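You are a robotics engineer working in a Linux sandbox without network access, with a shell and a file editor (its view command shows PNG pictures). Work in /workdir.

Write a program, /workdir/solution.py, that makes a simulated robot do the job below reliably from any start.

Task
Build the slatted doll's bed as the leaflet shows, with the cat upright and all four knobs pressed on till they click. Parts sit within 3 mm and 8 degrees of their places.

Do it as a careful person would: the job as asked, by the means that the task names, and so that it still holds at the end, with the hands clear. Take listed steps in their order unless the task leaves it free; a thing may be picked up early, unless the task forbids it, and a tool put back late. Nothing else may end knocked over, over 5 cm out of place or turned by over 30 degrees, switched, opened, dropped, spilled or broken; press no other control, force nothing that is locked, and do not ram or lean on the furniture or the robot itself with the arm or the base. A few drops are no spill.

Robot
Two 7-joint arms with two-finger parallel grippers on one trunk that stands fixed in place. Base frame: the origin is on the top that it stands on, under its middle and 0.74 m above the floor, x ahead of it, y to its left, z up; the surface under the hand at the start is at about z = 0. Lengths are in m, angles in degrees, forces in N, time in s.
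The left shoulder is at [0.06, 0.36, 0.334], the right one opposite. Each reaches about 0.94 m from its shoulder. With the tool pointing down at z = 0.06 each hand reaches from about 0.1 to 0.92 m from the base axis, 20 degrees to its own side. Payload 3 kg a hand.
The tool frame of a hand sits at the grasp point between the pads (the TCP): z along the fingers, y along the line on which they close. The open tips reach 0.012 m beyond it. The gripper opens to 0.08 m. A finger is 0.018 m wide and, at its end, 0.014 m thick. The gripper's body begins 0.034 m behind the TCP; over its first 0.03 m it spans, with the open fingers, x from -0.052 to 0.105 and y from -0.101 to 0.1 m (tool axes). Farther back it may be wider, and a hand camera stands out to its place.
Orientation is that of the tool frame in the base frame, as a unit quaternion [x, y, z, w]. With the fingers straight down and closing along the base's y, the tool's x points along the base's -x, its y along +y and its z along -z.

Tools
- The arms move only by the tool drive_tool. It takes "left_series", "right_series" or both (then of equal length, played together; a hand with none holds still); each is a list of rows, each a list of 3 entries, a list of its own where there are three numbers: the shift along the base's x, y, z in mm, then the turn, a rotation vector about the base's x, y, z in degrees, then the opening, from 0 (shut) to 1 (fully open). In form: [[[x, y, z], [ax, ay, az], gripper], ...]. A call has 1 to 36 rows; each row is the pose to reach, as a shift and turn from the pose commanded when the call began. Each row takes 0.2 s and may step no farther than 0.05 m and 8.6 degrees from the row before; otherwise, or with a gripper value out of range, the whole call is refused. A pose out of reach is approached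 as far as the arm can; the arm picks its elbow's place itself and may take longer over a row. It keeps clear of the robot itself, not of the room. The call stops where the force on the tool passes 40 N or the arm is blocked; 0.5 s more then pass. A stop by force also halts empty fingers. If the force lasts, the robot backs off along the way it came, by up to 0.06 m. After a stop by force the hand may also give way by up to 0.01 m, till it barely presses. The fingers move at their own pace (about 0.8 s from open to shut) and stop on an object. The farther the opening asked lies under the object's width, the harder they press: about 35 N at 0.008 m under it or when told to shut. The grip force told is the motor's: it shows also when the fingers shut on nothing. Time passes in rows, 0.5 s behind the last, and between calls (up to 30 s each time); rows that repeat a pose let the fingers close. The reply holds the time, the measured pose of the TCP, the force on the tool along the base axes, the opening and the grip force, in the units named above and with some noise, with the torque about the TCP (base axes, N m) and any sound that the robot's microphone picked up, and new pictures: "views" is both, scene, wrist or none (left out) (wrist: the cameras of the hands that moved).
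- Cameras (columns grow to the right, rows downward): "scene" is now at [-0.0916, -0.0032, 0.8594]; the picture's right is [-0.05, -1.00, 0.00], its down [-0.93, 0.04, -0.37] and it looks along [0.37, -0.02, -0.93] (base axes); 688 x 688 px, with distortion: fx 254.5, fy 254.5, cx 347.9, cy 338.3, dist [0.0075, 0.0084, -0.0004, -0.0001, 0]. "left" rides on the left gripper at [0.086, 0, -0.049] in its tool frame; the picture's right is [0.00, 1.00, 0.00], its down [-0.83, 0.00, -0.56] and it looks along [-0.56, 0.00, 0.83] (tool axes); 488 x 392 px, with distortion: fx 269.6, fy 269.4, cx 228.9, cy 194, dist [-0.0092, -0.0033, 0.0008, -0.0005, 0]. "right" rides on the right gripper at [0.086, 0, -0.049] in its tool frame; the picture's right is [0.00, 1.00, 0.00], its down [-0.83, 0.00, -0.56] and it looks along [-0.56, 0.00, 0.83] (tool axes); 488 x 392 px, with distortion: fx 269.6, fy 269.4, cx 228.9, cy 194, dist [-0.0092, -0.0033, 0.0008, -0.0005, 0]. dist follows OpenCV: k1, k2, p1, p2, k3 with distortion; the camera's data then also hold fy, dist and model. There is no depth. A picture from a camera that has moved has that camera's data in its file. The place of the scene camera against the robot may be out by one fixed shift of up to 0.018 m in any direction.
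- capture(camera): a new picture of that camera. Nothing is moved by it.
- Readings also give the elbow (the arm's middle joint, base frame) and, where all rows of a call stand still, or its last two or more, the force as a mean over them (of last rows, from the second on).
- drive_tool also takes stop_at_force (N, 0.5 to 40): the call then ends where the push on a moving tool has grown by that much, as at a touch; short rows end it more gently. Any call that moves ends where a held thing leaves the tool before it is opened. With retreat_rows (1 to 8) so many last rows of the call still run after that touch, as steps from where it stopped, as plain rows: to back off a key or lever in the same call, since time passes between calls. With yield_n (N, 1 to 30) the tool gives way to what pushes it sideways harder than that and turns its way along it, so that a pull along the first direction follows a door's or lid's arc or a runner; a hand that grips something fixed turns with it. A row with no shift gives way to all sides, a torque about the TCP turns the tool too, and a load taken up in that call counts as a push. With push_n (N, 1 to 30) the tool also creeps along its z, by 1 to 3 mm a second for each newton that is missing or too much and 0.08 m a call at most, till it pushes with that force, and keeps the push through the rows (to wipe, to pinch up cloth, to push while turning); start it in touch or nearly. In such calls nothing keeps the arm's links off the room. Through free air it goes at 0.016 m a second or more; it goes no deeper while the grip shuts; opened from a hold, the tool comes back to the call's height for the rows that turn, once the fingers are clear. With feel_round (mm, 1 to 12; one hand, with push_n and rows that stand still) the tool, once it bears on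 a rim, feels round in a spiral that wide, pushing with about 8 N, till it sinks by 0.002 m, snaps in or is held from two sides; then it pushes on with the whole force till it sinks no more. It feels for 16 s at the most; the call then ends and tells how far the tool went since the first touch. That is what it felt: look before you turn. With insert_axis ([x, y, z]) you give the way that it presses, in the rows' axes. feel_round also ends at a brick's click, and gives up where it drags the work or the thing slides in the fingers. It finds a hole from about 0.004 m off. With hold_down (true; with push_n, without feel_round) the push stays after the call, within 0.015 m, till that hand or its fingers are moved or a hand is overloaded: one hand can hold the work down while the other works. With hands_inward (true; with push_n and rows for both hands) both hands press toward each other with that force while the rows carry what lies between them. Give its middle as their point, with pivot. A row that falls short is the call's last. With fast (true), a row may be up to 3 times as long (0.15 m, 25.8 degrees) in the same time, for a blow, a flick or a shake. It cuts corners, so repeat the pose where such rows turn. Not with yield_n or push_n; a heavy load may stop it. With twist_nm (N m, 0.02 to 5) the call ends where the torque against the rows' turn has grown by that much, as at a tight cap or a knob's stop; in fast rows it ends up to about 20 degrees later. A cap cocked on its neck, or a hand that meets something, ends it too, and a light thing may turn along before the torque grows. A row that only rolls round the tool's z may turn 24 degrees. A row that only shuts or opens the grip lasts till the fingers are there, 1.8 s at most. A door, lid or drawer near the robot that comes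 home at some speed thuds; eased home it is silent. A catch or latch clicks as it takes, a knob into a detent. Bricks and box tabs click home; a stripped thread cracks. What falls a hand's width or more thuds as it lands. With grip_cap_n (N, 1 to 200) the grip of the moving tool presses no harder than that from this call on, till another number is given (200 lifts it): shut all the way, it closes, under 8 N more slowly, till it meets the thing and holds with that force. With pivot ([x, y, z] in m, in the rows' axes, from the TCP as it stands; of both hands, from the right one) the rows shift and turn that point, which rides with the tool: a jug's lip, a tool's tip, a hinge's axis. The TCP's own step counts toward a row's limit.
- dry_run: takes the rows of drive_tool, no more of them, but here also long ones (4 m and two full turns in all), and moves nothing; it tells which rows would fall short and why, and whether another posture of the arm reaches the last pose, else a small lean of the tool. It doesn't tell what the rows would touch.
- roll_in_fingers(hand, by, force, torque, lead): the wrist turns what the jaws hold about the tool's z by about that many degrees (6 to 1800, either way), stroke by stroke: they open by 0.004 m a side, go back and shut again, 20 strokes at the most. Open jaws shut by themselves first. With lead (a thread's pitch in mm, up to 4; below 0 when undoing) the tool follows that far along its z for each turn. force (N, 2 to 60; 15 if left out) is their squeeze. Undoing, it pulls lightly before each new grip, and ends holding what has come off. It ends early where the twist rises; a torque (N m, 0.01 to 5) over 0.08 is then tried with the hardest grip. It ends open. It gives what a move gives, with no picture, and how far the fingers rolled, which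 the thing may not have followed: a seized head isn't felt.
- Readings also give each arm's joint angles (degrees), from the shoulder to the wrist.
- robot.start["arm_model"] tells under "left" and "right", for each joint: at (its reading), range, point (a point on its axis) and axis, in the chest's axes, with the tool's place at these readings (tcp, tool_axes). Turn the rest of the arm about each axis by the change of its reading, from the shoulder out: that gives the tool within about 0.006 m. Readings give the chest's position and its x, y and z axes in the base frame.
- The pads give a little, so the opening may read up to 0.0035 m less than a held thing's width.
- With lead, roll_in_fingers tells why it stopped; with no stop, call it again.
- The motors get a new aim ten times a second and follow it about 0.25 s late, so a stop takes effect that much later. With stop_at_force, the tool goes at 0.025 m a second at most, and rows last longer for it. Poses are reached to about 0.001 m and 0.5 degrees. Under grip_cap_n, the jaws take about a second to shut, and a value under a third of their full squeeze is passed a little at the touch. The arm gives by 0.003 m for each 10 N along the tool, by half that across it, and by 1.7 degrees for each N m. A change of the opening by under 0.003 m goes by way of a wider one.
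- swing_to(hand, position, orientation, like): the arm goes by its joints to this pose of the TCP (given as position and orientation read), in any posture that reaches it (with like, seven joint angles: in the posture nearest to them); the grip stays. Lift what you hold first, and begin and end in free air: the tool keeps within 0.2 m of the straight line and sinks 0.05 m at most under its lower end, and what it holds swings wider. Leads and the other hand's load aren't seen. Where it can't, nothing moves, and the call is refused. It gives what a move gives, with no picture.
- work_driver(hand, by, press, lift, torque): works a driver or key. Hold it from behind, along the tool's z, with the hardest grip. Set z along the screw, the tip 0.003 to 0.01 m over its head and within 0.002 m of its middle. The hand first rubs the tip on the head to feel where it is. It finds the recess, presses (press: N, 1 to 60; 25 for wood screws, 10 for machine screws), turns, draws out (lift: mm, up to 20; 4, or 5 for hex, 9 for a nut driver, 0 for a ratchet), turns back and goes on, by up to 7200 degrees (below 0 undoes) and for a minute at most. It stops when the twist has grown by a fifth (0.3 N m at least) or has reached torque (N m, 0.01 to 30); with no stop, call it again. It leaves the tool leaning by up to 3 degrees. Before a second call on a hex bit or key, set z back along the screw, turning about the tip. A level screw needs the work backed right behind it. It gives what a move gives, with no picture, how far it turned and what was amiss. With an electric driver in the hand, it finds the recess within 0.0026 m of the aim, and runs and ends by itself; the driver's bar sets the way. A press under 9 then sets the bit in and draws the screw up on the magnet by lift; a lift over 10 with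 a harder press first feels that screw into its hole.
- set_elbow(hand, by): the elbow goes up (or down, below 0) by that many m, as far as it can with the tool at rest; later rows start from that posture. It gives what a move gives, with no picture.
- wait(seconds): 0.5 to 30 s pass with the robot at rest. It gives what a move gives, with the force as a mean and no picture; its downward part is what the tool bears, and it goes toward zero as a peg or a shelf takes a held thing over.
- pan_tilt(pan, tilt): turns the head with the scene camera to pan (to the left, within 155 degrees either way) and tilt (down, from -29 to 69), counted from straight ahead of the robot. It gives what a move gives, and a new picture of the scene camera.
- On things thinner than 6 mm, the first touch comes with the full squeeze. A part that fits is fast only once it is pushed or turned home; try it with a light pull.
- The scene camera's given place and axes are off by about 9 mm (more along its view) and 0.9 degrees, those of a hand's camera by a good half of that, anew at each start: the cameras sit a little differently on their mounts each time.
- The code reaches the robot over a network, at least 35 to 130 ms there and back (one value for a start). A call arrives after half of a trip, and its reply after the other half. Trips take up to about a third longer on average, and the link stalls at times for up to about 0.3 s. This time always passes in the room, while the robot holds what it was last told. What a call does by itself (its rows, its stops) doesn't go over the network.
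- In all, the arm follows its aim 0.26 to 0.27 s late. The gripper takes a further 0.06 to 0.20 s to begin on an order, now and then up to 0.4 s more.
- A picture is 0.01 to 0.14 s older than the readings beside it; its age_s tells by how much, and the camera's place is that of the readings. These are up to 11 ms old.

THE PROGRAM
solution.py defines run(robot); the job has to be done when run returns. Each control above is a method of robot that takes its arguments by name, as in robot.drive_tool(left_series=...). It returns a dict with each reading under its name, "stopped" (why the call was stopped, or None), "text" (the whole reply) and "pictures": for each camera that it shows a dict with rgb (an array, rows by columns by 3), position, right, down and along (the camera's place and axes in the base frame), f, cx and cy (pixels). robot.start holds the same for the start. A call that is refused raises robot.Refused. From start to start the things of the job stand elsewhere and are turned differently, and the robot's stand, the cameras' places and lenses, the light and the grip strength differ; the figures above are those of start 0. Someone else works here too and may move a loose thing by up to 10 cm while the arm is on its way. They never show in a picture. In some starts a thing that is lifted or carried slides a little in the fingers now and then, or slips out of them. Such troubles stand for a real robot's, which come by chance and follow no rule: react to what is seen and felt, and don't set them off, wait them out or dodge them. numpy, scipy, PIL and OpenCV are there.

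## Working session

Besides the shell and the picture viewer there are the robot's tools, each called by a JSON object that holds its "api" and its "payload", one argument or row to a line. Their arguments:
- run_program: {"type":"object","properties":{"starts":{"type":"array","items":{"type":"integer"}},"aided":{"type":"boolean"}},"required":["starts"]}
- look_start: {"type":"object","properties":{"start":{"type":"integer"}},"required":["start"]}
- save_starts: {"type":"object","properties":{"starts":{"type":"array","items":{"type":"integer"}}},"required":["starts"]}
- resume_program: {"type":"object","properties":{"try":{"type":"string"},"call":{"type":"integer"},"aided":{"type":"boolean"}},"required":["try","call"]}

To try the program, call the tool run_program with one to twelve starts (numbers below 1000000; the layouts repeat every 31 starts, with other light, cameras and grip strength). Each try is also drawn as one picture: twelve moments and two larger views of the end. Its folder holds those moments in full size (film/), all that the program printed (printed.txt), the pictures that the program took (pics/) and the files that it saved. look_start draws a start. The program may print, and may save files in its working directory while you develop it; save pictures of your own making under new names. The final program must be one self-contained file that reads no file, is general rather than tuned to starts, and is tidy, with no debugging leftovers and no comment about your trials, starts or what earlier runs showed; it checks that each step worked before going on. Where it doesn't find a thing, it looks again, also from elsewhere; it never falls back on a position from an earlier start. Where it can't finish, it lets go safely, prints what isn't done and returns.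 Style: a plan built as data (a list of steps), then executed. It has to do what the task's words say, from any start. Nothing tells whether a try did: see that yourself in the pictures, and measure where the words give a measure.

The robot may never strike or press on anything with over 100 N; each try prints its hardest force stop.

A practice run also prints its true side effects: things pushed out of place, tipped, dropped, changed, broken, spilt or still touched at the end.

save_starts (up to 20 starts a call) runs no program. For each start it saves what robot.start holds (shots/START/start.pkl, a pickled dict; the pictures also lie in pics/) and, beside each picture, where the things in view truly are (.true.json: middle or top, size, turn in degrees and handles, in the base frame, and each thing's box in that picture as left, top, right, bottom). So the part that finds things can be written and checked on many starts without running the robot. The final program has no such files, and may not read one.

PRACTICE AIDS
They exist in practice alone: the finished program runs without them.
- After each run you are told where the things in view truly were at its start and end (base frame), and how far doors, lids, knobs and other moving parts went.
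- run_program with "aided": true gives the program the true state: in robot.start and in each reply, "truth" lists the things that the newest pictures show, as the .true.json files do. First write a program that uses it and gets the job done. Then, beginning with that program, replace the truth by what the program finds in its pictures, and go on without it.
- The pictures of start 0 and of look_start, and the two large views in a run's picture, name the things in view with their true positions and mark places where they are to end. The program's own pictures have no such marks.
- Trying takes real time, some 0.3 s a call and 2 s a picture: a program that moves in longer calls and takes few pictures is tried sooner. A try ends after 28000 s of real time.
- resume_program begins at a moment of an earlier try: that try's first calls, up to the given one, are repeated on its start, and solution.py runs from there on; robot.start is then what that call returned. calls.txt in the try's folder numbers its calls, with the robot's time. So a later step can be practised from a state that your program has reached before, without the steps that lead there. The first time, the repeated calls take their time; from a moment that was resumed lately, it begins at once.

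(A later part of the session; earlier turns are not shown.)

```bash
cd /workdir && cat src/a_head.py src/b_kin.py src/c_boxes.py src/d_shape.py
```

```text
"""Builds the slatted doll's bed with two arms, guided by the hand cameras and the force readings."""
import copy
import functools
import itertools

import cv2
import numpy as np
from scipy import ndimage
from scipy.optimize import least_squares
from scipy.spatial.transform import Rotation

HANDS = ("left", "right")
OTHER = {"left": "right", "right": "left"}
MM = 0.001
VERBOSE = 0  #DEV
def note(*words, end="\n"):  #DEV
    with open("log.txt", "a") as f: print(*words, end=end, file=f)  #DEV


class Trouble(Exception):
    """A step did not go as planned."""


# ---------------------------------------------------------------- poses (4 x 4 matrices)

def pose(position=(0, 0, 0), axes=np.eye(3)):
    out = np.eye(4)
    out[:3, :3], out[:3, 3] = axes, position
    return out


def shift(x=0.0, y=0.0, z=0.0):
    return pose((x, y, z))


def axes_about(axis, radians):
    """Rotation matrices about axis 0, 1 or 2, for one angle or an array of them."""
    radians = np.asarray(radians, float)
    i, j = (axis + 1) % 3, (axis + 2) % 3
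    out = np.zeros(radians.shape + (3, 3))
    out[..., axis, axis] = 1
    out[..., i, i] = out[..., j, j] = np.cos(radians)
    out[..., j, i] = np.sin(radians)
    out[..., i, j] = -out[..., j, i]
    return out


def turn(axis, degrees):
    return pose(axes=axes_about("xyz".index(axis), np.radians(degrees)))


def twist(values):
    """The pose for a shift (m) and a rotation vector (radians)."""
    return pose(values[:3], cv2.Rodrigues(np.array(values[3:6], float))[0])


def inverse(a):
    return pose(-a[:3, :3].T @ a[:3, 3], a[:3, :3].T)


def apply(a, points):
    return np.asarray(points, float) @ a[:3, :3].T + a[:3, 3]


def unit(vectors):
    vectors = np.asarray(vectors, float)
    return vectors / np.maximum(np.linalg.norm(vectors, axis=-1, keepdims=True), 1e-12)


def difference(a, b):
    """The shift (m) and the rotation vector (degrees), in base axes, that take pose a to pose b."""
    return b[:3, 3] - a[:3, 3], Rotation.from_matrix(b[:3, :3] @ a[:3, :3].T).as_rotvec(degrees=True)


def apart(a, b):
    """Distance (m) and angle (degrees) between two poses."""
    return tuple(float(np.linalg.norm(v)) for v in difference(a, b))


def between(a, b, share):
    step, spin = difference(a, b)
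    return pose(a[:3, 3] + share * step, Rotation.from_rotvec(share * spin, degrees=True).as_matrix() @ a[:3, :3])


def yaw_of(a):
    return float(np.degrees(np.arctan2(a[1, 0], a[0, 0])))


def wrap(degrees, period=360.0):
    return (degrees + period / 2) % period - period / 2


DOWN = turn("y", 180)


# ---------------------------------------------------------------- the arms' geometry

SIDE = {"left": -1.0, "right": 1.0}
SHOULDER = {"left": np.array([0.06, 0.36, 0.334]), "right": np.array([0.06, -0.36, 0.334])}
UPPER_ARM = np.array([0.0825, 0, 0.316])
FOREARM = np.array([-0.0825, 0, 0.384])
WRIST_TO_TOOL = np.array([-0.088, 0, 0.207])
JOINT_LOW = np.array([-164.0, -99, -164, 6, -164, -33, -209])
JOINT_HIGH = np.array([164.0, 99, 164, 172.5, 164, 160, 119])
JOINT_COMFORT = np.array([20.0, 20, 20, 12, 20, 15, 20])


def link_poses(hand, joints):
    """For rows of joint angles in degrees, the pose of the link after each joint; the last is the tool's."""
    q = np.radians(np.atleast_2d(joints))
    links, axes, point = np.tile(np.eye(4), (len(q), 7, 1, 1)), np.eye(3), SHOULDER[hand]
    for k, offset in enumerate((None, None, None, UPPER_ARM, FOREARM, None, WRIST_TO_TOOL)):
        point = point if offset is None else point + axes @ offset
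        axes = axes @ (axes_about(1, q[:, k]) if k % 2 else axes_about(2, SIDE[hand] * q[:, k]))
        links[:, k, :3, :3], links[:, k, :3, 3] = axes, point
    return links


def tool_pose(hand, joints):
    return link_poses(hand, joints)[0, 6]


def postures(hand, tool, step=4.0):
    """Rows of joint angles, within the joints' ranges, that put the tool at this pose."""
    side = SIDE[hand]
    q7 = np.radians(np.arange(JOINT_LOW[6] + 1, JOINT_HIGH[6], step))
    hand_axes = tool[:3, :3] @ axes_about(2, -side * q7)
    reach = tool[:3, 3] - hand_axes @ WRIST_TO_TOOL - SHOULDER[hand]
    upper, fore = np.linalg.norm(UPPER_ARM), np.linalg.norm(FOREARM)
    cosine = ((reach ** 2).sum(1) - upper ** 2 - fore ** 2) / (2 * upper * fore)
    q4 = np.arctan2(*UPPER_ARM[::2]) - np.arctan2(*FOREARM[::2]) + np.arccos(np.clip(cosine, -1, 1))
    in_forearm = axes_about(1, -q4) @ UPPER_ARM + FOREARM
    in_hand = np.einsum("nji,nj->ni", hand_axes, reach)
    sine = -in_hand[:, 1] / np.where(np.abs(in_forearm[:, 0]) < 1e-9, 1e-9, in_forearm[:, 0])
    keep = (np.abs(cosine) < 1) & (np.abs(sine) <= 1)
    q7, q4, hand_axes, in_forearm, in_hand, sine = (
        np.concatenate([v[keep]] * 2) for v in (q7, q4, hand_axes, in_forearm, in_hand, sine))
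    q5 = np.arcsin(sine)
    q5[len(q5) // 2:] = np.pi - q5[len(q5) // 2:]
    q6 = np.arctan2(in_forearm[:, 0] * np.cos(q5), in_forearm[:, 2]) - np.arctan2(in_hand[:, 0], in_hand[:, 2])
    arm = hand_axes @ axes_about(1, -q6) @ axes_about(2, -q5) @ axes_about(1, -q4)
    rows = []
    for lean in (1, -1):
        q1 = np.arctan2(lean * arm[:, 1, 2], lean * arm[:, 0, 2])
        q2 = lean * np.arccos(np.clip(arm[:, 2, 2], -1, 1))
        q3 = np.arctan2(lean * arm[:, 2, 1], -lean * arm[:, 2, 0])
        rows.append(np.degrees(np.stack([side * q1, q2, side * q3, q4, side * q5, q6, q7], 1)))
    rows = np.concatenate(rows)
    middle = (JOINT_LOW + JOINT_HIGH) / 2
    rows = wrap(rows - middle) + middle
    return rows[((rows > JOINT_LOW) & (rows < JOINT_HIGH)).all(1)]


def strain(joints):
    """How awkward postures are: near the joints' ends, twisted, or with the wrist nearly straight."""
    room = np.minimum(joints - JOINT_LOW, JOINT_HIGH - joints)
    return ((np.maximum(0, 1 - room / JOINT_COMFORT) ** 2).sum(-1) * 8 + (joints[..., 2] / 45) ** 2
            + (joints[..., 4] / 110) ** 2 + np.maximum(0, np.abs(joints[..., 4]) - 95) / 3 + np.maximum(0, 1 - joints[..., 3] / 50) * 4)


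def nearest_posture(hand, tool, joints):
    """The posture for this pose that the arm would come to from these joint angles, or None."""
    rows = postures(hand, tool, 2.0)
    if not len(rows):
        return None
    return rows[((((rows - joints) / 25) ** 2).sum(1) + strain(rows)).argmin()]


# ---------------------------------------------------------------- boxes: what takes up room and hides things

class Boxes:
    """Boxes by pose and half size, each with a rounded skin of its own thickness."""

    def __init__(self, where=(), half=(), skin=0.0):
        self.where = np.reshape(np.asarray(where, float), (-1, 4, 4))
        self.half = np.reshape(np.asarray(half, float), (-1, 3))
        self.skin = np.zeros(len(self.half)) + skin

    def __len__(self):
        return len(self.half)

    def __getitem__(self, index):
        return Boxes(self.where[index], self.half[index], self.skin[index])

    def __add__(self, other):
        return Boxes(np.concatenate([self.where, other.where]), np.concatenate([self.half, other.half]),
                     np.concatenate([self.skin, other.skin]))

    def grown(self, by):
        return Boxes(self.where, self.half, self.skin + by)

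    def moved(self, poses):
        """The boxes at one pose, or at each of several in turn."""
        poses = np.reshape(poses, (-1, 1, 4, 4))
        return Boxes(poses @ self.where, np.tile(self.half, (len(poses), 1)), np.tile(self.skin, len(poses)))


def joined(boxes):
    return sum(boxes, Boxes())


def box(low, high, skin=0.0):
    """A box between two corners, in mm."""
    corners = np.array([low, high]) * MM
    return Boxes(shift(*corners.mean(0)), np.abs(corners[1] - corners[0]) / 2, skin * MM)


def rod(start, end, radius):
    """A rod with round ends between two points, in mm."""
    start, end = np.array(start) * MM, np.array(end) * MM
    axes = Rotation.align_vectors([end - start], [(0, 0, 1)])[0].as_matrix()
    return Boxes(pose((start + end) / 2, axes), (0, 0, np.linalg.norm(end - start) / 2), radius * MM)


def nearest_within(where, half, points):
    own = np.einsum("...ji,...j->...i", where[..., :3, :3], points - where[..., :3, 3])
    return where[..., :3, 3] + np.einsum("...ij,...j->...i", where[..., :3, :3], np.clip(own, -half, half))


def gaps(one, two, far=0.03):
    """For each of the first boxes, the room between it and the second ones: below 0 where they meet."""
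    out = np.full(len(one), far)
    if not len(one) or not len(two):
        return out
    middles = one.where[:, :3, 3]
    own = (middles - two.where[:, None, :3, 3]) @ two.where[:, :3, :3]
    rough = np.linalg.norm(np.maximum(np.abs(own) - two.half[:, None], 0), axis=2) - two.skin[:, None]
    j, i = np.nonzero(rough - np.linalg.norm(one.half, axis=1) - one.skin < far)
    a, b = one[i], two[j]
    on_b = b.where[:, :3, 3]
    for _ in range(3):
        on_a = nearest_within(a.where, a.half, on_b)
        on_b = nearest_within(b.where, b.half, on_a)
    axes_a, axes_b = a.where[:, :3, :3].transpose(0, 2, 1), b.where[:, :3, :3].transpose(0, 2, 1)
    crossed = np.cross(axes_a[:, :, None], axes_b[:, None]).reshape(-1, 9, 3)
    ways = np.concatenate([axes_a, axes_b, crossed, (on_b - on_a)[:, None]], 1)
    lengths = np.linalg.norm(ways, axis=2)
    room = (np.abs(ways @ (b.where[:, :3, 3:] - a.where[:, :3, 3:]))
            - np.abs(ways @ a.where[:, :3, :3]) @ a.half[:, :, None]
            - np.abs(ways @ b.where[:, :3, :3]) @ b.half[:, :, None])[..., 0]
    room = np.where(lengths > 1e-6, room / np.maximum(lengths, 1e-6), -1).max(1)
    np.minimum.at(out, i, room - a.skin - b.skin)
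    return out


def hidden(points, eye, boxes, slack=0.0):
    """Which of the points lie behind one of the boxes, seen from the eye."""
    out = np.zeros(len(points), bool)
    rays = points - eye
    lengths = np.linalg.norm(rays, axis=1)
    short = 1 - (max(slack, 0) * 2 + 0.5 * MM) / lengths
    half = boxes.half + boxes.skin[:, None] + slack
    towards, sizes = boxes.where[:, :3, 3] - eye, np.linalg.norm(half, axis=1)
    along = towards @ (rays / lengths[:, None]).T
    aside = (towards ** 2).sum(1)[:, None] - along ** 2
    j, i = np.nonzero((aside < sizes[:, None] ** 2) & (along > -sizes[:, None]) & (along < lengths + sizes[:, None]))
    axes = boxes.where[:, :3, :3]
    start, way = -np.einsum("bji,bj->bi", axes, towards)[j], np.einsum("bji,bj->bi", axes[j], rays[i])
    way[np.abs(way) < 1e-9] = 1e-9
    one, two = (-half[j] - start) / way, (half[j] - start) / way
    enter, leave = np.minimum(one, two).max(1), np.maximum(one, two).min(1)
    out[i[(enter < leave) & (enter > 0) & (enter < short[i])]] = True
    return out


# ---------------------------------------------------------------- the robot's body

MOUNT = shift(0.086, 0, -0.049) @ turn("y", -34.2) @ turn("z", 90)
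TABLE = box((-400, -2000, -300), (1200, 2000, 0))
MAST = box((-70, -25, 70), (70, 25, 106), 2) + rod((0, 0, 0), (0, 0, 35), 46) + rod((0, 0, 100), (-160, 0, 850), 17)
PEDESTAL = (box((-154, -85, 0), (25, 85, 12), 10) + box((-110, -25, 0), (10, 25, 25), 60)
            + rod((0, 0, 0), (0, 0, 270), 64))
PEDESTALS = joined(PEDESTAL.moved(shift(*SHOULDER[hand][:2])) for hand in HANDS)
LINKS = {0: rod((0, -70, 0), (0, 70, 0), 62),
         2: rod((0, 0, 0), (0, 0, 220), 62) + rod((0, 0, 220), (82, 0, 316), 62),
         3: rod((0, -55, 0), (0, 55, 0), 58) + rod((0, 0, 0), (-82, 0, 100), 62),
         4: (rod((0, 0, -280), (0, 0, -220), 60) + rod((0, 50, -200), (0, 85, -30), 42)
             + rod((0, 0, 0), (0, 80, 0), 52)),
         5: rod((0, 0, 0), (-88, 0, 0), 48)}
WRIST = rod((0, 0, -130), (0, 0, -255), 47)
PALM = (box((-18, -97, -145), (18, 97, -38), 4) + box((-52, -18, -82), (-20, 18, -42))
        + box((-14, -14, -27), (14, 14, 1)).moved(MOUNT) + rod((25, 0, -92), (85, 0, -72), 7))
FINGER = (box((-9, 0, -5.5), (9, 14.5, 12)) + box((-10.5, 13, -34), (10.5, 26.5, -22))
          + box((-10, -10, -36), (10, 0, -2)).moved(shift(0, 0.0145, 0.012) @ turn("x", 19.4)))
PAD = np.array([(x, 0, z) for x in np.arange(-8.5, 9) for z in np.arange(-4.5, 12)]) * MM
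PAD_MIDDLE = PAD.mean(0)


def finger_boxes(opening):
    return FINGER.moved([shift(y=opening / 2), turn("z", 180) @ shift(y=opening / 2)])


def hand_boxes(opening):
    return finger_boxes(opening) + PALM + WRIST.grown(0.004)


def arm_boxes(hand, joints, links=tuple(LINKS)):
    poses = link_poses(hand, joints)
    return joined(LINKS[k].moved(poses[:, k]) for k in links)


# ---------------------------------------------------------------- shapes (given in mm, kept in m)

CORNERS = np.array(list(itertools.product((-1.0, 1.0), repeat=3)))
STAR = unit(np.concatenate([CORNERS, np.eye(3), -np.eye(3)]))


class Shape:
    """Convex pieces that give outlines, lines that show on faces, and boxes that take up room."""

    def __init__(self):
        self.hulls, self.lines, self.boxes, self.cores = [], [], Boxes(), Boxes()

    def corners(self):
        return np.concatenate([apply(at, CORNERS * half) for at, half in zip(self.boxes.where, self.boxes.half)])

    def middle(self):
        return (self.corners.min(0) + self.corners.max(0)) / 2

    def radius(self):
        return float(np.linalg.norm(self.corners - self.middle, axis=1).max())

    def room(self, low, high):
        self.boxes, self.cores = self.boxes + box(low, high), self.cores + box(low, high)
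        return self

    def block(self, low, high, bevel=0.0):
        self.room(low, high)
        middle, half = self.boxes.where[-1, :3, 3], self.boxes.half[-1]
        inner = half - bevel * MM
        fan = unit([d for d in itertools.product((0, 1), repeat=3) if any(d)]) * bevel * MM
        self.hulls.append(middle + (CORNERS[:, None] * (inner + fan)).reshape(-1, 3))
        for k, s, t in itertools.product(range(3), (-1, 1), (-1, 1)):
            along, first, second = np.roll(np.eye(3), -k, 0) * [[1], [s], [t]]
            centre = middle + (first + second) * (inner + 0.707 * bevel * MM)
            self.lines.append((centre - along * inner, centre + along * inner, first, second))
        return self

    def lathe(self, profile):
        """A convex solid about z, given as (radius, height) pairs."""
        radius, height = np.array(profile, float).T
        widest = radius.max()
        self.room((-widest, -widest, height.min()), (widest, widest, height.max()))
        self.cores.half[-1] *= 0.65
        self.hulls.append(np.concatenate([circle(0, 0, z, r) for r, z in profile]) * MM)
        return self

    def line(self, points, face, closed=False):
        points = np.array(points, float) * MM
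        for a, b in zip(points, np.roll(points, -1, 0) if closed else points[1:]):
            self.lines.append((a, b, np.array(face, float), np.array(face, float)))
        return self

    def edges(self, eye, focal, spacing=3.0):
        """Points and directions along the edges that show from this eye, some pixels apart."""
        starts, ends = [np.zeros((0, 3))], [np.zeros((0, 3))]
        if self.lines:
            a, b, first, second = (np.array(v) for v in zip(*self.lines))
            to_eye = unit(eye - (a + b) / 2)
            shows = np.minimum((to_eye * first).sum(1), (to_eye * second).sum(1)) > 0.12
            starts.append(a[shows])
            ends.append(b[shows])
        for hull in self.hulls:
            ahead = unit(hull.mean(0) - eye)
            across = unit(np.cross(ahead, np.eye(3)[np.abs(ahead).argmin()]))
            seen = (hull - eye) @ np.array([across, np.cross(ahead, across), ahead]).T
            flat = seen[:, :2] / np.maximum(seen[:, 2:], 0.005) * 1000
            order = cv2.convexHull(flat.astype(np.float32), returnPoints=False)[:, 0]
            starts.append(hull[order])
            ends.append(hull[np.roll(order, -1)])
        a, b = np.concatenate(starts), np.concatenate(ends)
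        pixels = focal * np.linalg.norm(unit(b - eye) - unit(a - eye), axis=1)
        total = np.concatenate([[0], np.cumsum(pixels)])
        marks = np.arange(spacing / 2, total[-1], spacing)
        index = np.searchsorted(total, marks) - 1
        share = (marks - total[index]) / pixels[index]
        return a[index] + share[:, None] * (b - a)[index], unit(b - a)[index]


def circle(x, y, z, radius, count=24):
    angles = np.linspace(0, 2 * np.pi, count, endpoint=False)
    return np.stack([x + radius * np.cos(angles), y + radius * np.sin(angles), np.full(count, float(z))], 1)


def rectangle(x, y, z, half_x, half_y):
    return [(x + a * half_x, y + b * half_y, z) for a, b in ((-1, -1), (1, -1), (1, 1), (-1, 1))]


UP, UNDER = (0, 0, 1), (0, 0, -1)
FRAME_TOP = 50.0
POST_X, POST_Y = 117.0, 72.0
LATH_XS = (-80.0, -40.0, 0.0, 40.0, 80.0)
SLAT_YS = (-40.5, -13.5, 13.5, 40.5)


def frame_shape():
    """The bed frame on the table: x runs from the head to the foot."""
    shape, z = Shape(), FRAME_TOP
    for s, t in itertools.product((-1, 1), repeat=2):
        x, y = s * POST_X, t * POST_Y
        shape.room((x - 13, y - 13, 0), (x + 13, y + 13, z)).line(rectangle(x, y, z, 6.5, 6.5), UP, True)
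        shape.line([(x + 13 * s, y - 13 * t, z), (x + 13 * s, y + 13 * t, z), (x - 13 * s, y + 13 * t, z)], UP)
    for s in (-1, 1):
        shape.room((-104, s * POST_Y - 10, 24), (104, s * POST_Y + 10, z))
        shape.room((s * POST_X - 10, -59, 24), (s * POST_X + 10, 59, z))
        shape.line([(-104, s * 82, z), (104, s * 82, z)], UP)
        for x in (107, 127):
            shape.line([(s * x, -59, z), (s * x, 59, z)], UP)
        shape.line([(x + dx, s * y, z) for x in LATH_XS
                    for dx, y in ((-10.5, 62), (-10.5, 74), (10.5, 74), (10.5, 62))], UP)
    for y in SLAT_YS:
        shape.line(rectangle(-POST_X, y, z, 4.5, 10.5), UP, True)
    return shape.line(rectangle(POST_X, 0, z, 3.5, 52.5), UP, True)


def bar_shape(thick, long, high, bevel=1.0):
    return Shape().block((-thick / 2, -long / 2, 0), (thick / 2, long / 2, high), bevel)


def post_shape(shoulder):
    shape = Shape().block((-6, -6, 0), (6, 6, 16), 0.6).block((-11, -11, 15), (11, 11, shoulder), 1.0)
    return shape.lathe([(4, shoulder - 1), (4, shoulder + 23.6), (2.6, shoulder + 25.6)])


def rail_shape(groove):
    shape = bar_shape(26.3, 176, 16.2, 1.2).line(rectangle(0, 0, 0, groove / 2, 54), UNDER, True)
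    for y in (-POST_Y, POST_Y):
        shape.line(circle(0, y, 16.2, 4.7), UP, True).line(circle(0, y, 0, 4.7), UNDER, True)
    return shape


def ball_shape():
    angles = np.radians(np.linspace(-45, 89, 10))
    shape = Shape().lathe([(9.5, 0), (9.5, 12)]).lathe(list(zip(13 * np.cos(angles), 21 + 13 * np.sin(angles))))
    return shape.line(circle(0, 0, 0, 4.3), UNDER, True)


def cap_shape():
    return Shape().lathe([(12, 0), (12, 14.2), (7.7, 18.3)]).line(circle(0, 0, 0, 4.3), UNDER, True)


def holder_shape():
    shape = Shape().block((-104, -85.6, 0), (97, 85.6, 18), 1.5)
    for x in (26, 78):
        shape.line(rectangle(x, 62, 18, 7, 7), UP, True)
    return shape


def leaflet_shape():
    """A sheet that leans back, away from the robot, over its foot."""
    shape, sheet = Shape(), shift(x=-0.0965) @ turn("y", 27)
    lines = [[(0, -210, 301), (0, -210, 4), (0, 210, 4), (0, 210, 301)]]
    for points in lines + [[(0, -202, z), (0, 202, z)] for z in (101, 189)]:
        shape.line(apply(sheet, np.array(points) * MM) / MM, -sheet[:3, 0])
    shape.boxes = box((0, -210, 0), (60, 210, 301)).moved(sheet) + box((-20, -210, 0), (97, 210, 150))
    return shape


class Kind:
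    """A kind of thing: its shape and paint, in how many ways it is alike when turned about its z, and the
    tilts about its y and x in which it can rest on a level."""

    def __init__(self, name, shape, paint, alike=1, tilts=((0, 0),)):
        self.name, self.shape, self.paint, self.alike = name, shape, paint, alike
        points = np.concatenate(shape.hulls or [shape.corners])
        rests = [turn("y", about_y) @ turn("x", about_x) for about_y, about_x in tilts]
        self.rests = [shift(z=-apply(rest, points)[:, 2].min()) @ rest for rest in rests]


ROUND = 24
FRAME = Kind("frame", frame_shape(), "orange")
HOLDER = Kind("holder", holder_shape(), "brown")
LEAFLET = Kind("leaflet", leaflet_shape(), None)
LATH = Kind("lath", bar_shape(20, 147, 12), "pale", 2, ((0, 0), (90, 0)))
SLAT = Kind("slat", bar_shape(8, 20, 108), "orange", 2, ((0, 0), (90, 0), (0, 90)))
PANEL = Kind("panel", bar_shape(6, 104, 68), "purple", 2, ((0, 0), (90, 0)))
TALL_POST = Kind("tall post", post_shape(100), "orange", 4, ((0, 0), (90, 0)))
SHORT_POST = Kind("short post", post_shape(60), "orange", 4, ((0, 0), (90, 0)))
HEAD_RAIL = Kind("head rail", rail_shape(10), "orange", 2, ((0, 0), (90, 0), (180, 0)))
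FOOT_RAIL = Kind("foot rail", rail_shape(8), "white", 2, ((0, 0), (90, 0), (180, 0)))
BALL = Kind("ball knob", ball_shape(), "white", ROUND, ((0, 0), (80.4, 0)))
CAP = Kind("flat knob", cap_shape(), "pink", ROUND, ((0, 0), (90, 0), (180, 0)))
SOCKETS = {TALL_POST: [shift(x * MM, 0.062, 0.006) for x in (-78, -26)],
           SLAT: [shift(x * MM, 0, 0.006) for x in (-78, -26, 26, 78)],
           PANEL: [shift(0, -0.063, 0.006) @ turn("z", 90)]}
```

```bash
cd /workdir && cat src/e_view.py src/f_reach.py src/g_rig.py
```

```text
# ---------------------------------------------------------------- pictures and fitting shapes to them

TO_LINEAR = ((np.arange(256) / 255) ** 2.2).astype(np.float32)


PAINTS = {"orange": [((0.76, -1.8, 0), (0.38, 0.9, 9))], "pale": [((0.37, -0.55, 0.3), (0.17, 0.25, 1.5))],
          "brown": [((0.68, -0.5, -0.8), (0.2, 0.3, 1.5))], "purple": [((0.47, 0.65, 0), (0.35, 0.35, 9))],
          "pink": [((1.05, 0.22, 0), (0.45, 0.25, 9))], "table": [((0, 0, 0), (0.24, 0.3, 9))],
          "white": [((0.13, -0.09, 1.0), (0.2, 0.2, 0.8)), ((0.29, -0.19, 0.2), (0.17, 0.17, 0.65))]}


class Camera:
    """What has been learnt of a camera: how it sits on its mount, and the tint that the table has in it."""

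    def __init__(self):
        self.mount_error, self.tints = np.zeros(6), []


class View:
    """A picture from a hand's camera. What is learnt of that camera later on applies to it as well."""

    def __init__(self, picture, source, tool, body):
        axes = Rotation.from_matrix(np.array([picture["right"], picture["down"], picture["along"]]).T).as_matrix()
        self.lens, self.source, self.body = picture, source, body
        self.light = TO_LINEAR[picture["rgb"]]
        self.tool = pose(tool[:3, 3], axes @ MOUNT[:3, :3].T)
        self.nominal = self.tool @ MOUNT
        if self.nominal[2, 3] > 0.33:
            source.tints.append(np.median(self.log_colours()[:260:4, ::4].reshape(-1, 3), 0))

    @property
    def camera(self):
        return self.nominal @ twist(self.source.mount_error)

    def log_colours(self):
        """Per pixel the logarithms of red to green, of blue to green and of the brightness."""
        mix = np.float32([[1, -1, 0], [0, -1, 1], [1 / 3] * 3])
        return cv2.transform(np.log(cv2.GaussianBlur(self.light, (0, 0), 0.8) + 0.003), mix)

    def colours(self):
        """The same, as differences from the table round about, which takes out the light and the camera's cast."""
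        colours = self.log_colours()
        small, tint = colours[4::8, 4::8].copy(), np.median(self.source.tints, 0).astype(np.float32)
        table = np.zeros_like(small) + np.float32([tint[0], tint[1], np.median(small[..., 2])])
        width = min(0.05 * self.lens["f"] / self.nominal[2, 3] / 8, 12)
        for spread in ((0.17, 0.2, 9), (0.1, 0.12, 0.5), (0.08, 0.1, 0.35)):
            weight = np.exp(-0.5 * (((small - table) / np.float32(spread)) ** 2).sum(2, keepdims=True))
            table = ((cv2.GaussianBlur(small * weight, (0, 0), width) + 0.01 * table)
                     / (cv2.GaussianBlur(weight, (0, 0), width)[..., None] + 0.01))
        return colours - cv2.resize(table, colours.shape[1::-1])

    def uncovered(self, boxes):
        """A mask of the pixels that show neither these boxes nor the robot."""
        boxes, mask = boxes + self.body, np.ones(self.light.shape[:2], np.float32)
        own = CORNERS[:, None] * boxes.half[:, None, None] + boxes.skin[:, None, None, None] * STAR
        where = inverse(self.camera) @ boxes.where
        for seen in own.reshape(len(boxes), -1, 3) @ where[:, :3, :3].transpose(0, 2, 1) + where[:, None, :3, 3]:
            if seen[:, 2].max() > 0.01:
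                pixels = seen[:, :2] / np.maximum(seen[:, 2:], 0.01) * self.lens["f"] + [self.lens["cx"], self.lens["cy"]]
                cv2.fillConvexPoly(mask, cv2.convexHull(pixels.round().astype(np.int32)), 0)
        return mask

    def edge_field(self):
        """Per pixel, the doubled angle across the edge there as a vector: about 1 long on an edge of any contrast."""
        soft = cv2.GaussianBlur(np.log(self.light + 0.01), (0, 0), 0.7)
        across, down = (cv2.Scharr(soft, -1, *way, scale=1 / 32) for way in ((1, 0), (0, 1)))
        xx, yy, xy = (across * across).sum(2), (down * down).sum(2), (across * down).sum(2)
        level = 1.6 * cv2.GaussianBlur(xx + yy, (0, 0), 1.6) + 4 * np.median(xx + yy) + 0.001
        return np.dstack([xx - yy, 2 * xy]) / level[..., None]

    def project(self, points, camera=None):
        """Pixels of points in the base frame; far outside the picture for points that it can't show."""
        seen = apply(inverse(self.camera if camera is None else camera), points)
        depth = np.maximum(seen[..., 2], 0.005)
        a, b = np.clip(seen[..., 0] / depth, -2, 2), np.clip(seen[..., 1] / depth, -2, 2)
        a = np.where(seen[..., 2] > 0.005, a, 2.0)
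        k1, k2, p1, p2 = self.lens["dist"][:4]
        r2 = a * a + b * b
        bulge = 1 + k1 * r2 + k2 * r2 * r2
        u = self.lens["f"] * (a * bulge + 2 * p1 * a * b + p2 * (r2 + 2 * a * a)) + self.lens["cx"]
        v = self.lens["fy"] * (b * bulge + p1 * (r2 + 2 * b * b) + 2 * p2 * a * b) + self.lens["cy"]
        return np.stack([u, v], -1)

    def inside(self, pixels, border=2):
        height, width = self.light.shape[:2]
        return ((pixels >= border) & (pixels < [width - 1 - border, height - 1 - border])).all(-1)


def likeness(colours, paint):
    """How much colours, as differences from the table's, look like a paint: from 0 to 1."""
    misses = [(((colours - middle) / spread) ** 2).sum(-1) for middle, spread in np.float32(PAINTS[paint])]
    return 1 / (1 + np.min(misses, 0) ** 3)


def sample(image, pixels, method=cv2.INTER_LINEAR):
    """The image's values at a two-dimensional array of pixels."""
    pixels = pixels.astype(np.float32)
    return cv2.remap(image, pixels[..., 0], pixels[..., 1], method, borderMode=cv2.BORDER_REPLICATE)


def visible_edges(view, shape, at, blockers, spacing=3.0):
    """Edge points (in the shape's axes) that the view shows, their pixels and their normals in the picture."""
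    eye = view.camera[:3, 3]
    own_eye = apply(inverse(at), eye)
    points, tangents = shape.edges(own_eye, view.lens["f"], spacing)
    world = apply(at, points)
    pixels = view.project(world)
    run = view.project(apply(at, points + 1e-4 * tangents)) - pixels
    keep = view.inside(pixels) & (np.abs(run).max(1) > 0)
    keep[keep] = ~hidden(points[keep], own_eye, shape.cores, -0.4 * MM)
    keep[keep] = ~hidden(world[keep], eye, view.body + blockers, 0.7 * MM)
    run = unit(run[keep])
    return points[keep], pixels[keep], np.stack([-run[:, 1], run[:, 0]], 1)


def contrast_across(view, pixels, normals, reach):
    """The change of colour at quarter pixels along each normal, up to reach to both sides."""
    steps = np.arange(-reach - 1.0, reach + 1.01, 0.25)
    lines = pixels[:, None] + steps[None, :, None] * normals[:, None]
    along = normals[:, None, ::-1] * [1, -1]
    profile = sum(sample(view.light, lines + k * along, cv2.INTER_CUBIC) for k in (-1, 0, 1)) / 3
    profile /= np.sqrt(np.maximum(profile.mean(1, keepdims=True), 0) + 0.01)
    return steps[2:-2], np.linalg.norm(profile[:, 4:] - profile[:, :-4], axis=2)


def match_edges(view, pixels, normals, reach):
    """How far along its normal each point's edge is in the picture, and how much that is worth (0 to 1)."""
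    steps, change = contrast_across(view, pixels, normals, reach)
    middle = change[:, 2:-2]
    peaks = (middle >= change[:, 1:-3]) & (middle >= change[:, 3:-1])
    merit = peaks * np.sqrt(middle) * np.exp(-0.7 * (steps[2:-2] / reach) ** 2)
    rows, best = np.arange(len(pixels)), merit.argmax(1) + 2
    before, top, after = change[rows, best - 2], change[rows, best], change[rows, best + 2]
    offset = steps[best] + np.clip(0.25 * (before - after) / np.minimum(before - 2 * top + after, -1e-6), -0.3, 0.3)
    return offset, np.clip((top - 0.015) / 0.06, 0, 1) * (merit.max(1) > 0)


def fit(model, spread, reaches=(3.0, 2.0, 1.5)):
    """Fits parameters, expected at zero with this spread, to the edges in pictures.

    model(values) lists (view, camera pose, shape, its pose, boxes in the way).
    Returns the values, their covariance and the share of the edges that the pictures bear out.
    """
    spread = np.array(spread, float)
    values, information, agreement = np.zeros(len(spread)), np.eye(len(spread)), 0.0
    for reach in reaches:
        matches = []
        for view, camera, shape, at, blockers in model(values * spread):
            seen_at = view.camera @ inverse(camera) @ at
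            points, pixels, normals = visible_edges(view, shape, seen_at, blockers.moved(seen_at @ inverse(at)))
            offset, worth = match_edges(view, pixels, normals, reach) if len(points) else (np.zeros(0),) * 2
            matches.append((points, pixels + offset[:, None] * normals, normals, worth))
        worth = np.concatenate([m[3] for m in matches])
        if worth.sum() < 6:
            return values * spread, np.diag(spread ** 2), 0.0

        def misses(x):
            return np.concatenate([((view.project(apply(at, points), camera) - aim) * normals).sum(1)
                                   for (view, camera, _, at, _), (points, aim, normals, _) in
                                   zip(model(x * spread), matches)])

        miss = misses(values)
        slopes = np.stack([misses(values + 1e-3 * e) - miss for e in np.eye(len(values))], 1) / 1e-3
        step = np.zeros(len(values))
        for scale in np.geomspace(reach / 2, reach / 5, 6):
            weight = worth / (1 + ((miss + slopes @ step) / scale) ** 2) ** 1.5
            information = (slopes.T * weight) @ slopes + np.eye(len(values))
            step = -np.linalg.solve(information, slopes.T @ (weight * miss) + values)
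        values = values + step
        agreement = float((np.sqrt(worth) * (np.abs(miss + slopes @ step) < 0.8)).mean())
    return values * spread, np.linalg.inv(information) * np.outer(spread, spread), agreement


def search(views, shape, at, blockers, reach, turn_reach=0.0, step=None, doubt=8, plane=None):
    """Slides and turns a shape in the x-y plane of a pose, by default the level; gives the pose that suits best.

    The score is a mean over the edge points in view and so many more (doubt) that count for nothing.
    """
    plane = shift(*apply(at, shape.middle)) if plane is None else plane
    pixel_sizes = [np.linalg.norm(view.nominal[:3, 3] - plane[:3, 3]) / view.lens["f"] for view in views]
    step = step or max(reach / 8, 0.6 * min(pixel_sizes))
    line = np.arange(-np.ceil(reach / step), np.ceil(reach / step) + 1) * step
    slides = np.stack(np.meshgrid(line, line), -1).reshape(-1, 2)
    lever = np.linalg.norm(apply(inverse(plane) @ at, shape.corners)[:, :2], axis=1).max()
    count = int(np.ceil(np.radians(turn_reach) * lever / (1.5 * step)))
    turned = [plane @ turn("z", angle) @ inverse(plane) @ at for angle in np.linspace(-turn_reach, turn_reach, 2 * count + 1)]
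    total, counts = np.zeros((len(turned), len(slides))), np.full((len(turned), 1), doubt)
    for view, pixel in zip(views, pixel_sizes):
        field = None
        for k, candidate in enumerate(turned):
            points, pixels, normals = visible_edges(view, shape, candidate, blockers, max(2, shape.radius / pixel / 16))
            if not len(points):
                continue
            if field is None:
                field = cv2.GaussianBlur(view.edge_field, (0, 0), max(0.3, 0.5 * step / pixel))
            world = apply(candidate, points)
            slopes = np.stack([view.project(world + 1e-3 * e) - pixels for e in plane[:3, :2].T], 1) / 1e-3
            doubled = np.stack([normals[:, 0] ** 2 - normals[:, 1] ** 2, 2 * normals[:, 0] * normals[:, 1]], 1)
            total[k] += np.einsum("psk,pk->s", sample(field, pixels[:, None] + slides @ slopes), np.float32(doubled))
            counts[k] += len(points)
    i, j = np.unravel_index((total / counts).argmax(), total.shape)
    return shift(*plane[:3, :2] @ slides[j]) @ turned[i], float(total[i, j] / counts[i, 0])


# ---------------------------------------------------------------- where an arm can be, and its ways

PARKED = np.array([-55.0, -35, 0, 125, 0, 90, -45])
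ARM_MARGIN, BODY_MARGIN, TRAVEL_MARGIN = 0.012, 0.010, 0.015
LINK_MARGIN, PEDESTAL_MARGIN = 0.024, 0.03
LEAST_REACH, CROWDED = 0.246, 0.29


def from_shoulder(hand, tools):
    """How far the wrist is from a shoulder, for tool poses."""
    wrists = tools[..., :3, 3] - WRIST_TO_TOOL[2] * tools[..., :3, 2]
    return np.linalg.norm(wrists - SHOULDER[hand], axis=-1)


def parked_boxes(hand):
    return arm_boxes(hand, PARKED) + hand_boxes(0.08).moved(tool_pose(hand, PARKED))


class Arm:
    """One arm among obstacles, with the jaws at some opening and perhaps a load (boxes in the tool's axes)."""

    def __init__(self, hand, things, other_arm, opening=0.08, load=Boxes()):
        self.hand, self.things, self.opening, self.load = hand, things + TABLE, opening, load
        self.foreign, self.body = MAST + other_arm, MAST + other_arm + PEDESTALS.grown(PEDESTAL_MARGIN)

    def hand_room(self, tools):
        """For tool poses, the least room from the hand and its load to the things and to the robot's body."""
        tools = np.reshape(tools, (-1, 4, 4))
        boxes = (hand_boxes(self.opening) + self.load).moved(tools)
        return tuple(gaps(boxes, others).reshape(len(tools), -1).min(1) for others in (self.things, self.body))

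    def links_room(self, joints):
        """For rows of joint angles, the least room that the links have beyond their margins."""
        poses = link_poses(self.hand, joints)
        rooms, palm = [from_shoulder(self.hand, poses[:, 6]) - LEAST_REACH], PALM + WRIST
        around = self.things.grown(ARM_MARGIN) + self.foreign.grown(LINK_MARGIN)
        for k, link in LINKS.items():
            others = around if k < 4 else around + PEDESTALS.grown(ARM_MARGIN)
            rooms.append(gaps(link.moved(poses[:, k]), others, 0.001).reshape(-1, len(link)).min(1))
        for k in (0, 2):
            own = palm.moved(np.linalg.inv(poses[:, k]) @ poses[:, 6])
            rooms.append(gaps(own, LINKS[k].grown(BODY_MARGIN), 0.001).reshape(-1, len(palm)).min(1))
        return np.min(rooms, 0)

    def posture(self, tool, near=None, limit=12.0):
        """The easiest free posture for a tool pose and its strain; with near, one that is also close to that."""
        rows = postures(self.hand, tool, 3.0)
        costs = strain(rows) + (0 if near is None else (((rows - near) / 25) ** 2).sum(1))
        order = np.argsort(costs)[:(costs < limit).sum()]
        for some in (order[:1], order[1:40:3]):
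            free = some[self.links_room(rows[some]) > 0] if len(some) else some
            if len(free):
                return rows[free[0]], float(costs[free[0]])
        return None, np.inf

    def column(self, tool, joints, rise):
        """Postures along a straight shift of the tool, 3 cm apart at most, or None where the arm can't follow."""
        rows = [joints]
        count = int(np.ceil(np.linalg.norm(rise) / 0.03))
        for k in range(1, count + 1):
            rows.append(self.posture(shift(*np.multiply(rise, k / count)) @ tool, rows[-1], 26.0)[0])
            if rows[-1] is None or np.abs(rows[-1] - rows[-2]).max() > 25:
                return None
        return rows

    def clear(self, start, end):
        """Whether the even turn of all joints from one posture to another is free. Where an end has less room than
        the margins ask for, the room has to grow on the way from there."""
        rows = np.linspace(start, end, int(np.abs(end - start) @ [0.8, 0.8, 0.5, 0.5, 0.3, 0.3, 0.15] / 1.2) + 3)
        tools = link_poses(self.hand, rows)[:, 6]
        gone = np.append(0, np.linalg.norm(np.diff(tools[:, :3, 3], axis=0), axis=1).cumsum())

        def enough(room):
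            return (room >= np.minimum(0, np.minimum(room[0] + gone / 10, room[-1] + (gone[-1] - gone) / 10) - 0.002)).all()

        things, body = self.hand_room(tools)
        return enough(things - TRAVEL_MARGIN) and enough(body - BODY_MARGIN) and enough(self.links_room(rows))

    def room(self, joints):
        """The least room that a posture leaves beyond the margins for travel."""
        things, body = self.hand_room(tool_pose(self.hand, joints))
        return min(things[0] - TRAVEL_MARGIN, body[0] - BODY_MARGIN, self.links_room(joints)[0])

    def ladder(self, joints):
        """Postures that take the tool up from a posture in steps, as far as the arm gets."""
        rungs, tool = [joints], tool_pose(self.hand, joints)
        outward = unit((tool[:3, 3] - SHOULDER[self.hand]) * [1, 1, 0])
        while tool[2, 3] < 0.42 and len(rungs) < 9:
            for aside, up in ((0, 0.06), (0.04, 0.06), (-0.04, 0.06), (0.05, 0.02), (-0.05, 0.02)):
                higher = shift(*(outward * aside + [0, 0, up])) @ tool
                rung = self.posture(higher, rungs[-1], 45.0)[0]
                if rung is not None and self.room(rung) > min(0, self.room(rungs[-1]) - 0.001) and self.clear(rungs[-1], rung):
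                    rungs, tool = rungs + [rung], higher
                    break
            else:
                break
        return rungs

    def way(self, start, end, random, roundabout=False):
        """Postures to swing through, from the one after start to end; None if no free way is found."""
        if not roundabout and self.clear(start, end):
            return [end]
        up, down = self.ladder(start), self.ladder(end)
        pairs = sorted(itertools.product(range(len(up)), range(len(down))), key=lambda p: sum(p) + max(p))
        for i, j in pairs[1:] * (not roundabout):
            if self.clear(up[i], down[j]):
                return self.straightened(up[:i + 1] + down[j::-1])
        for attempt in range(150):
            i, j = random.integers(len(up)), random.integers(len(down))
            via = up[i] + random.uniform() * (down[j] - up[i])
            via += random.uniform(0, 0.7) * (np.array([via[0], -15, 0, 105, 0, 70, via[6]]) - via)
            via = np.clip(via + random.normal(size=7) * (8 + attempt / 6), JOINT_LOW + 10, JOINT_HIGH - 10)
            if self.room(via) > 0 and self.clear(up[i], via) and self.clear(via, down[j]):
                return self.straightened(up[:i + 1] + [via]) + self.straightened([via] + down[j::-1])
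        return None

    def straightened(self, rows):
        out, i = [], 0
        while i < len(rows) - 1:
            i = next(j for j in range(len(rows) - 1, i, -1) if j == i + 1 or self.clear(rows[i], rows[j]))
            out.append(rows[i])
        return out


def camera_pose(target, distance, azimuth, lean):
    """The tool pose from which its camera looks at a point: toward the azimuth, leaning from straight down."""
    camera = shift(*target) @ turn("z", azimuth) @ turn("y", -lean) @ DOWN @ turn("z", 90) @ shift(z=-distance)
    return camera @ inverse(MOUNT)


# ---------------------------------------------------------------- driving the robot

class Dropped(Trouble):
    """What a hand held has left it."""


class Refusal(Trouble):
    """The robot would not carry out a call."""


class Rig:
    """The robot's calls, with the last readings and what each hand holds."""

    def __init__(self, robot):
        self.robot, self.reading = robot, robot.start
        self.jaws = {hand: min(self.width(hand), 0.08) for hand in HANDS}
        self.holding = dict.fromkeys(HANDS)
        self.cameras = {hand: Camera() for hand in HANDS}

    def tool(self, hand):
        return pose(self.reading[f"{hand}_position"], Rotation.from_quat(self.reading[f"{hand}_orientation"]).as_matrix())

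    def joints(self, hand):
        return np.array(self.reading[f"{hand}_joint angles"], float)

    def width(self, hand):
        return float(self.reading[f"{hand}_grip_width"])

    def force(self, hand):
        return np.array(self.reading[f"{hand}_ft_force"], float)

    def boxes(self, hand):
        return arm_boxes(hand, self.joints(hand)) + hand_boxes(self.width(hand)).moved(self.tool(hand))

    def heard(self, sound):
        return any(line.startswith("heard") and sound in line for line in self.reading["text"].splitlines())

    def ask(self, name, **arguments):
        try:
            return getattr(self.robot, name)(**arguments)
        except self.robot.Refused as refusal:
            raise Refusal(f"{name} was refused: {refusal}") from None

    def call(self, name, **arguments):
        """Makes a call that moves the robot; tells why it was stopped, if it was."""
        self.reading = self.ask(name, **arguments)
        for hand, width in self.holding.items():
            if width is not None and self.width(hand) < width - max(0.003, 0.25 * width):
                self.holding[hand] = None
                raise Dropped(hand)
        return self.reading["stopped"]

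    def view(self, hand):
        body = MAST + PEDESTALS + self.boxes(OTHER[hand]) + finger_boxes(self.width(hand)).moved(self.tool(hand))
        return View(self.robot.capture(camera=hand)["pictures"][hand], self.cameras[hand], self.tool(hand), body)

    def swing_to(self, hand, tool, like):
        stopped = self.call("swing_to", hand=hand, position=tool[:3, 3].tolist(),
                            orientation=Rotation.from_matrix(tool[:3, :3]).as_quat().tolist(), like=like.tolist())
        if stopped or apart(self.tool(hand), tool)[0] > 0.006:
            raise Trouble(f"the {hand} arm did not get there ({stopped})")

    def swing(self, hand, joints, tool=None):
        """Turns all joints evenly, in pieces short enough for the tool to go nearly straight. Close to the robot's
        body swings are refused: there it goes on by rows, in which the arm picks its own posture, and gives False."""
        rows = np.linspace(self.joints(hand), joints, 17)
        tools = link_poses(hand, rows)[:, 6]
        tools[-1] = tools[-1] if tool is None else tool
        for end in (16, 8, 4, 2):
            points = tools[:end + 1, :3, 3]
            bow = np.linalg.norm(points - np.linspace(points[0], points[-1], end + 1), axis=1).max()
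            if bow < 0.12 and points[:, 2].min() > min(points[0, 2], points[-1, 2]) - 0.03:
                try:
                    self.swing_to(hand, tools[end], rows[end])
                    return end == 16 or self.swing(hand, joints, tool)
                except Refusal:
                    if np.abs(rows[end] - rows[0]).max() < 40:
                        break
        if not any(self.lead(hand, tools[2:end + 1:2]) for end in (16, 8, 4)):
            raise Refusal(f"the {hand} arm can't go that way")
        return False

    def lead(self, hand, tools, pace=0.025):
        """Leads the tool through poses by rows, if a dry run finds them all in reach. Tells whether it did."""
        way = [self.tool(hand)]
        for tool in tools:
            distance, angle = apart(way[-1], tool)
            count = int(max(distance / pace, angle / 6)) + 1
            way += [between(way[-1], tool, k / count) for k in range(1, count + 1)]
        shifts, turns = zip(*(difference(way[0], tool) for tool in way[1:] + way[-1:]))
        if len(way) > 36 or np.linalg.norm(turns, axis=1).max() > 170:
            return False
        if "fall short" in self.ask("dry_run", **self.series(hand, shifts, turns))["text"]:
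            return False
        note(" lead", end="")  #DEV
        stopped = self.rows(hand, shifts, turns)
        if apart(self.tool(hand), way[-1])[0] > 0.006:
            raise Trouble(f"the {hand} arm did not get there ({stopped})")
        return True

    def place_tool(self, hand, tool):
        """Goes to a pose close by: by a swing, which ends more exactly, or else by rows."""
        try:
            self.swing_to(hand, tool, self.joints(hand))
        except Refusal:
            if not self.lead(hand, [tool], 0.01):
                raise

    def series(self, hand, shifts, turns):
        return {f"{hand}_series": [[(np.asarray(step) / MM).tolist(), np.asarray(spin, float).tolist(), self.jaws[hand] / 0.08]
                                   for step, spin in zip(shifts, turns)]}

    def rows(self, hand, shifts, turns=None, **options):
        """Plays shifts (m) and turns (degrees) from the pose at hand; tells why they were stopped, if they were."""
        turns = np.zeros((len(shifts), 3)) if turns is None else turns
        return self.call("drive_tool", **self.series(hand, shifts, turns), **options)

    def slide(self, hand, offset, pace=0.012, **options):
        """Goes straight by an offset, at a pace in m per row."""
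        count = int(np.clip(np.ceil(np.linalg.norm(offset) / pace), 1, 35))
        return self.rows(hand, np.outer(np.minimum(np.arange(1, count + 2) / count, 1), offset), **options)

    def set_jaws(self, hand, opening):
        self.jaws[hand] = float(np.clip(opening, 0, 0.08))
        if opening > 0:
            self.holding[hand] = None
        self.rows(hand, np.zeros((1, 3)))
```

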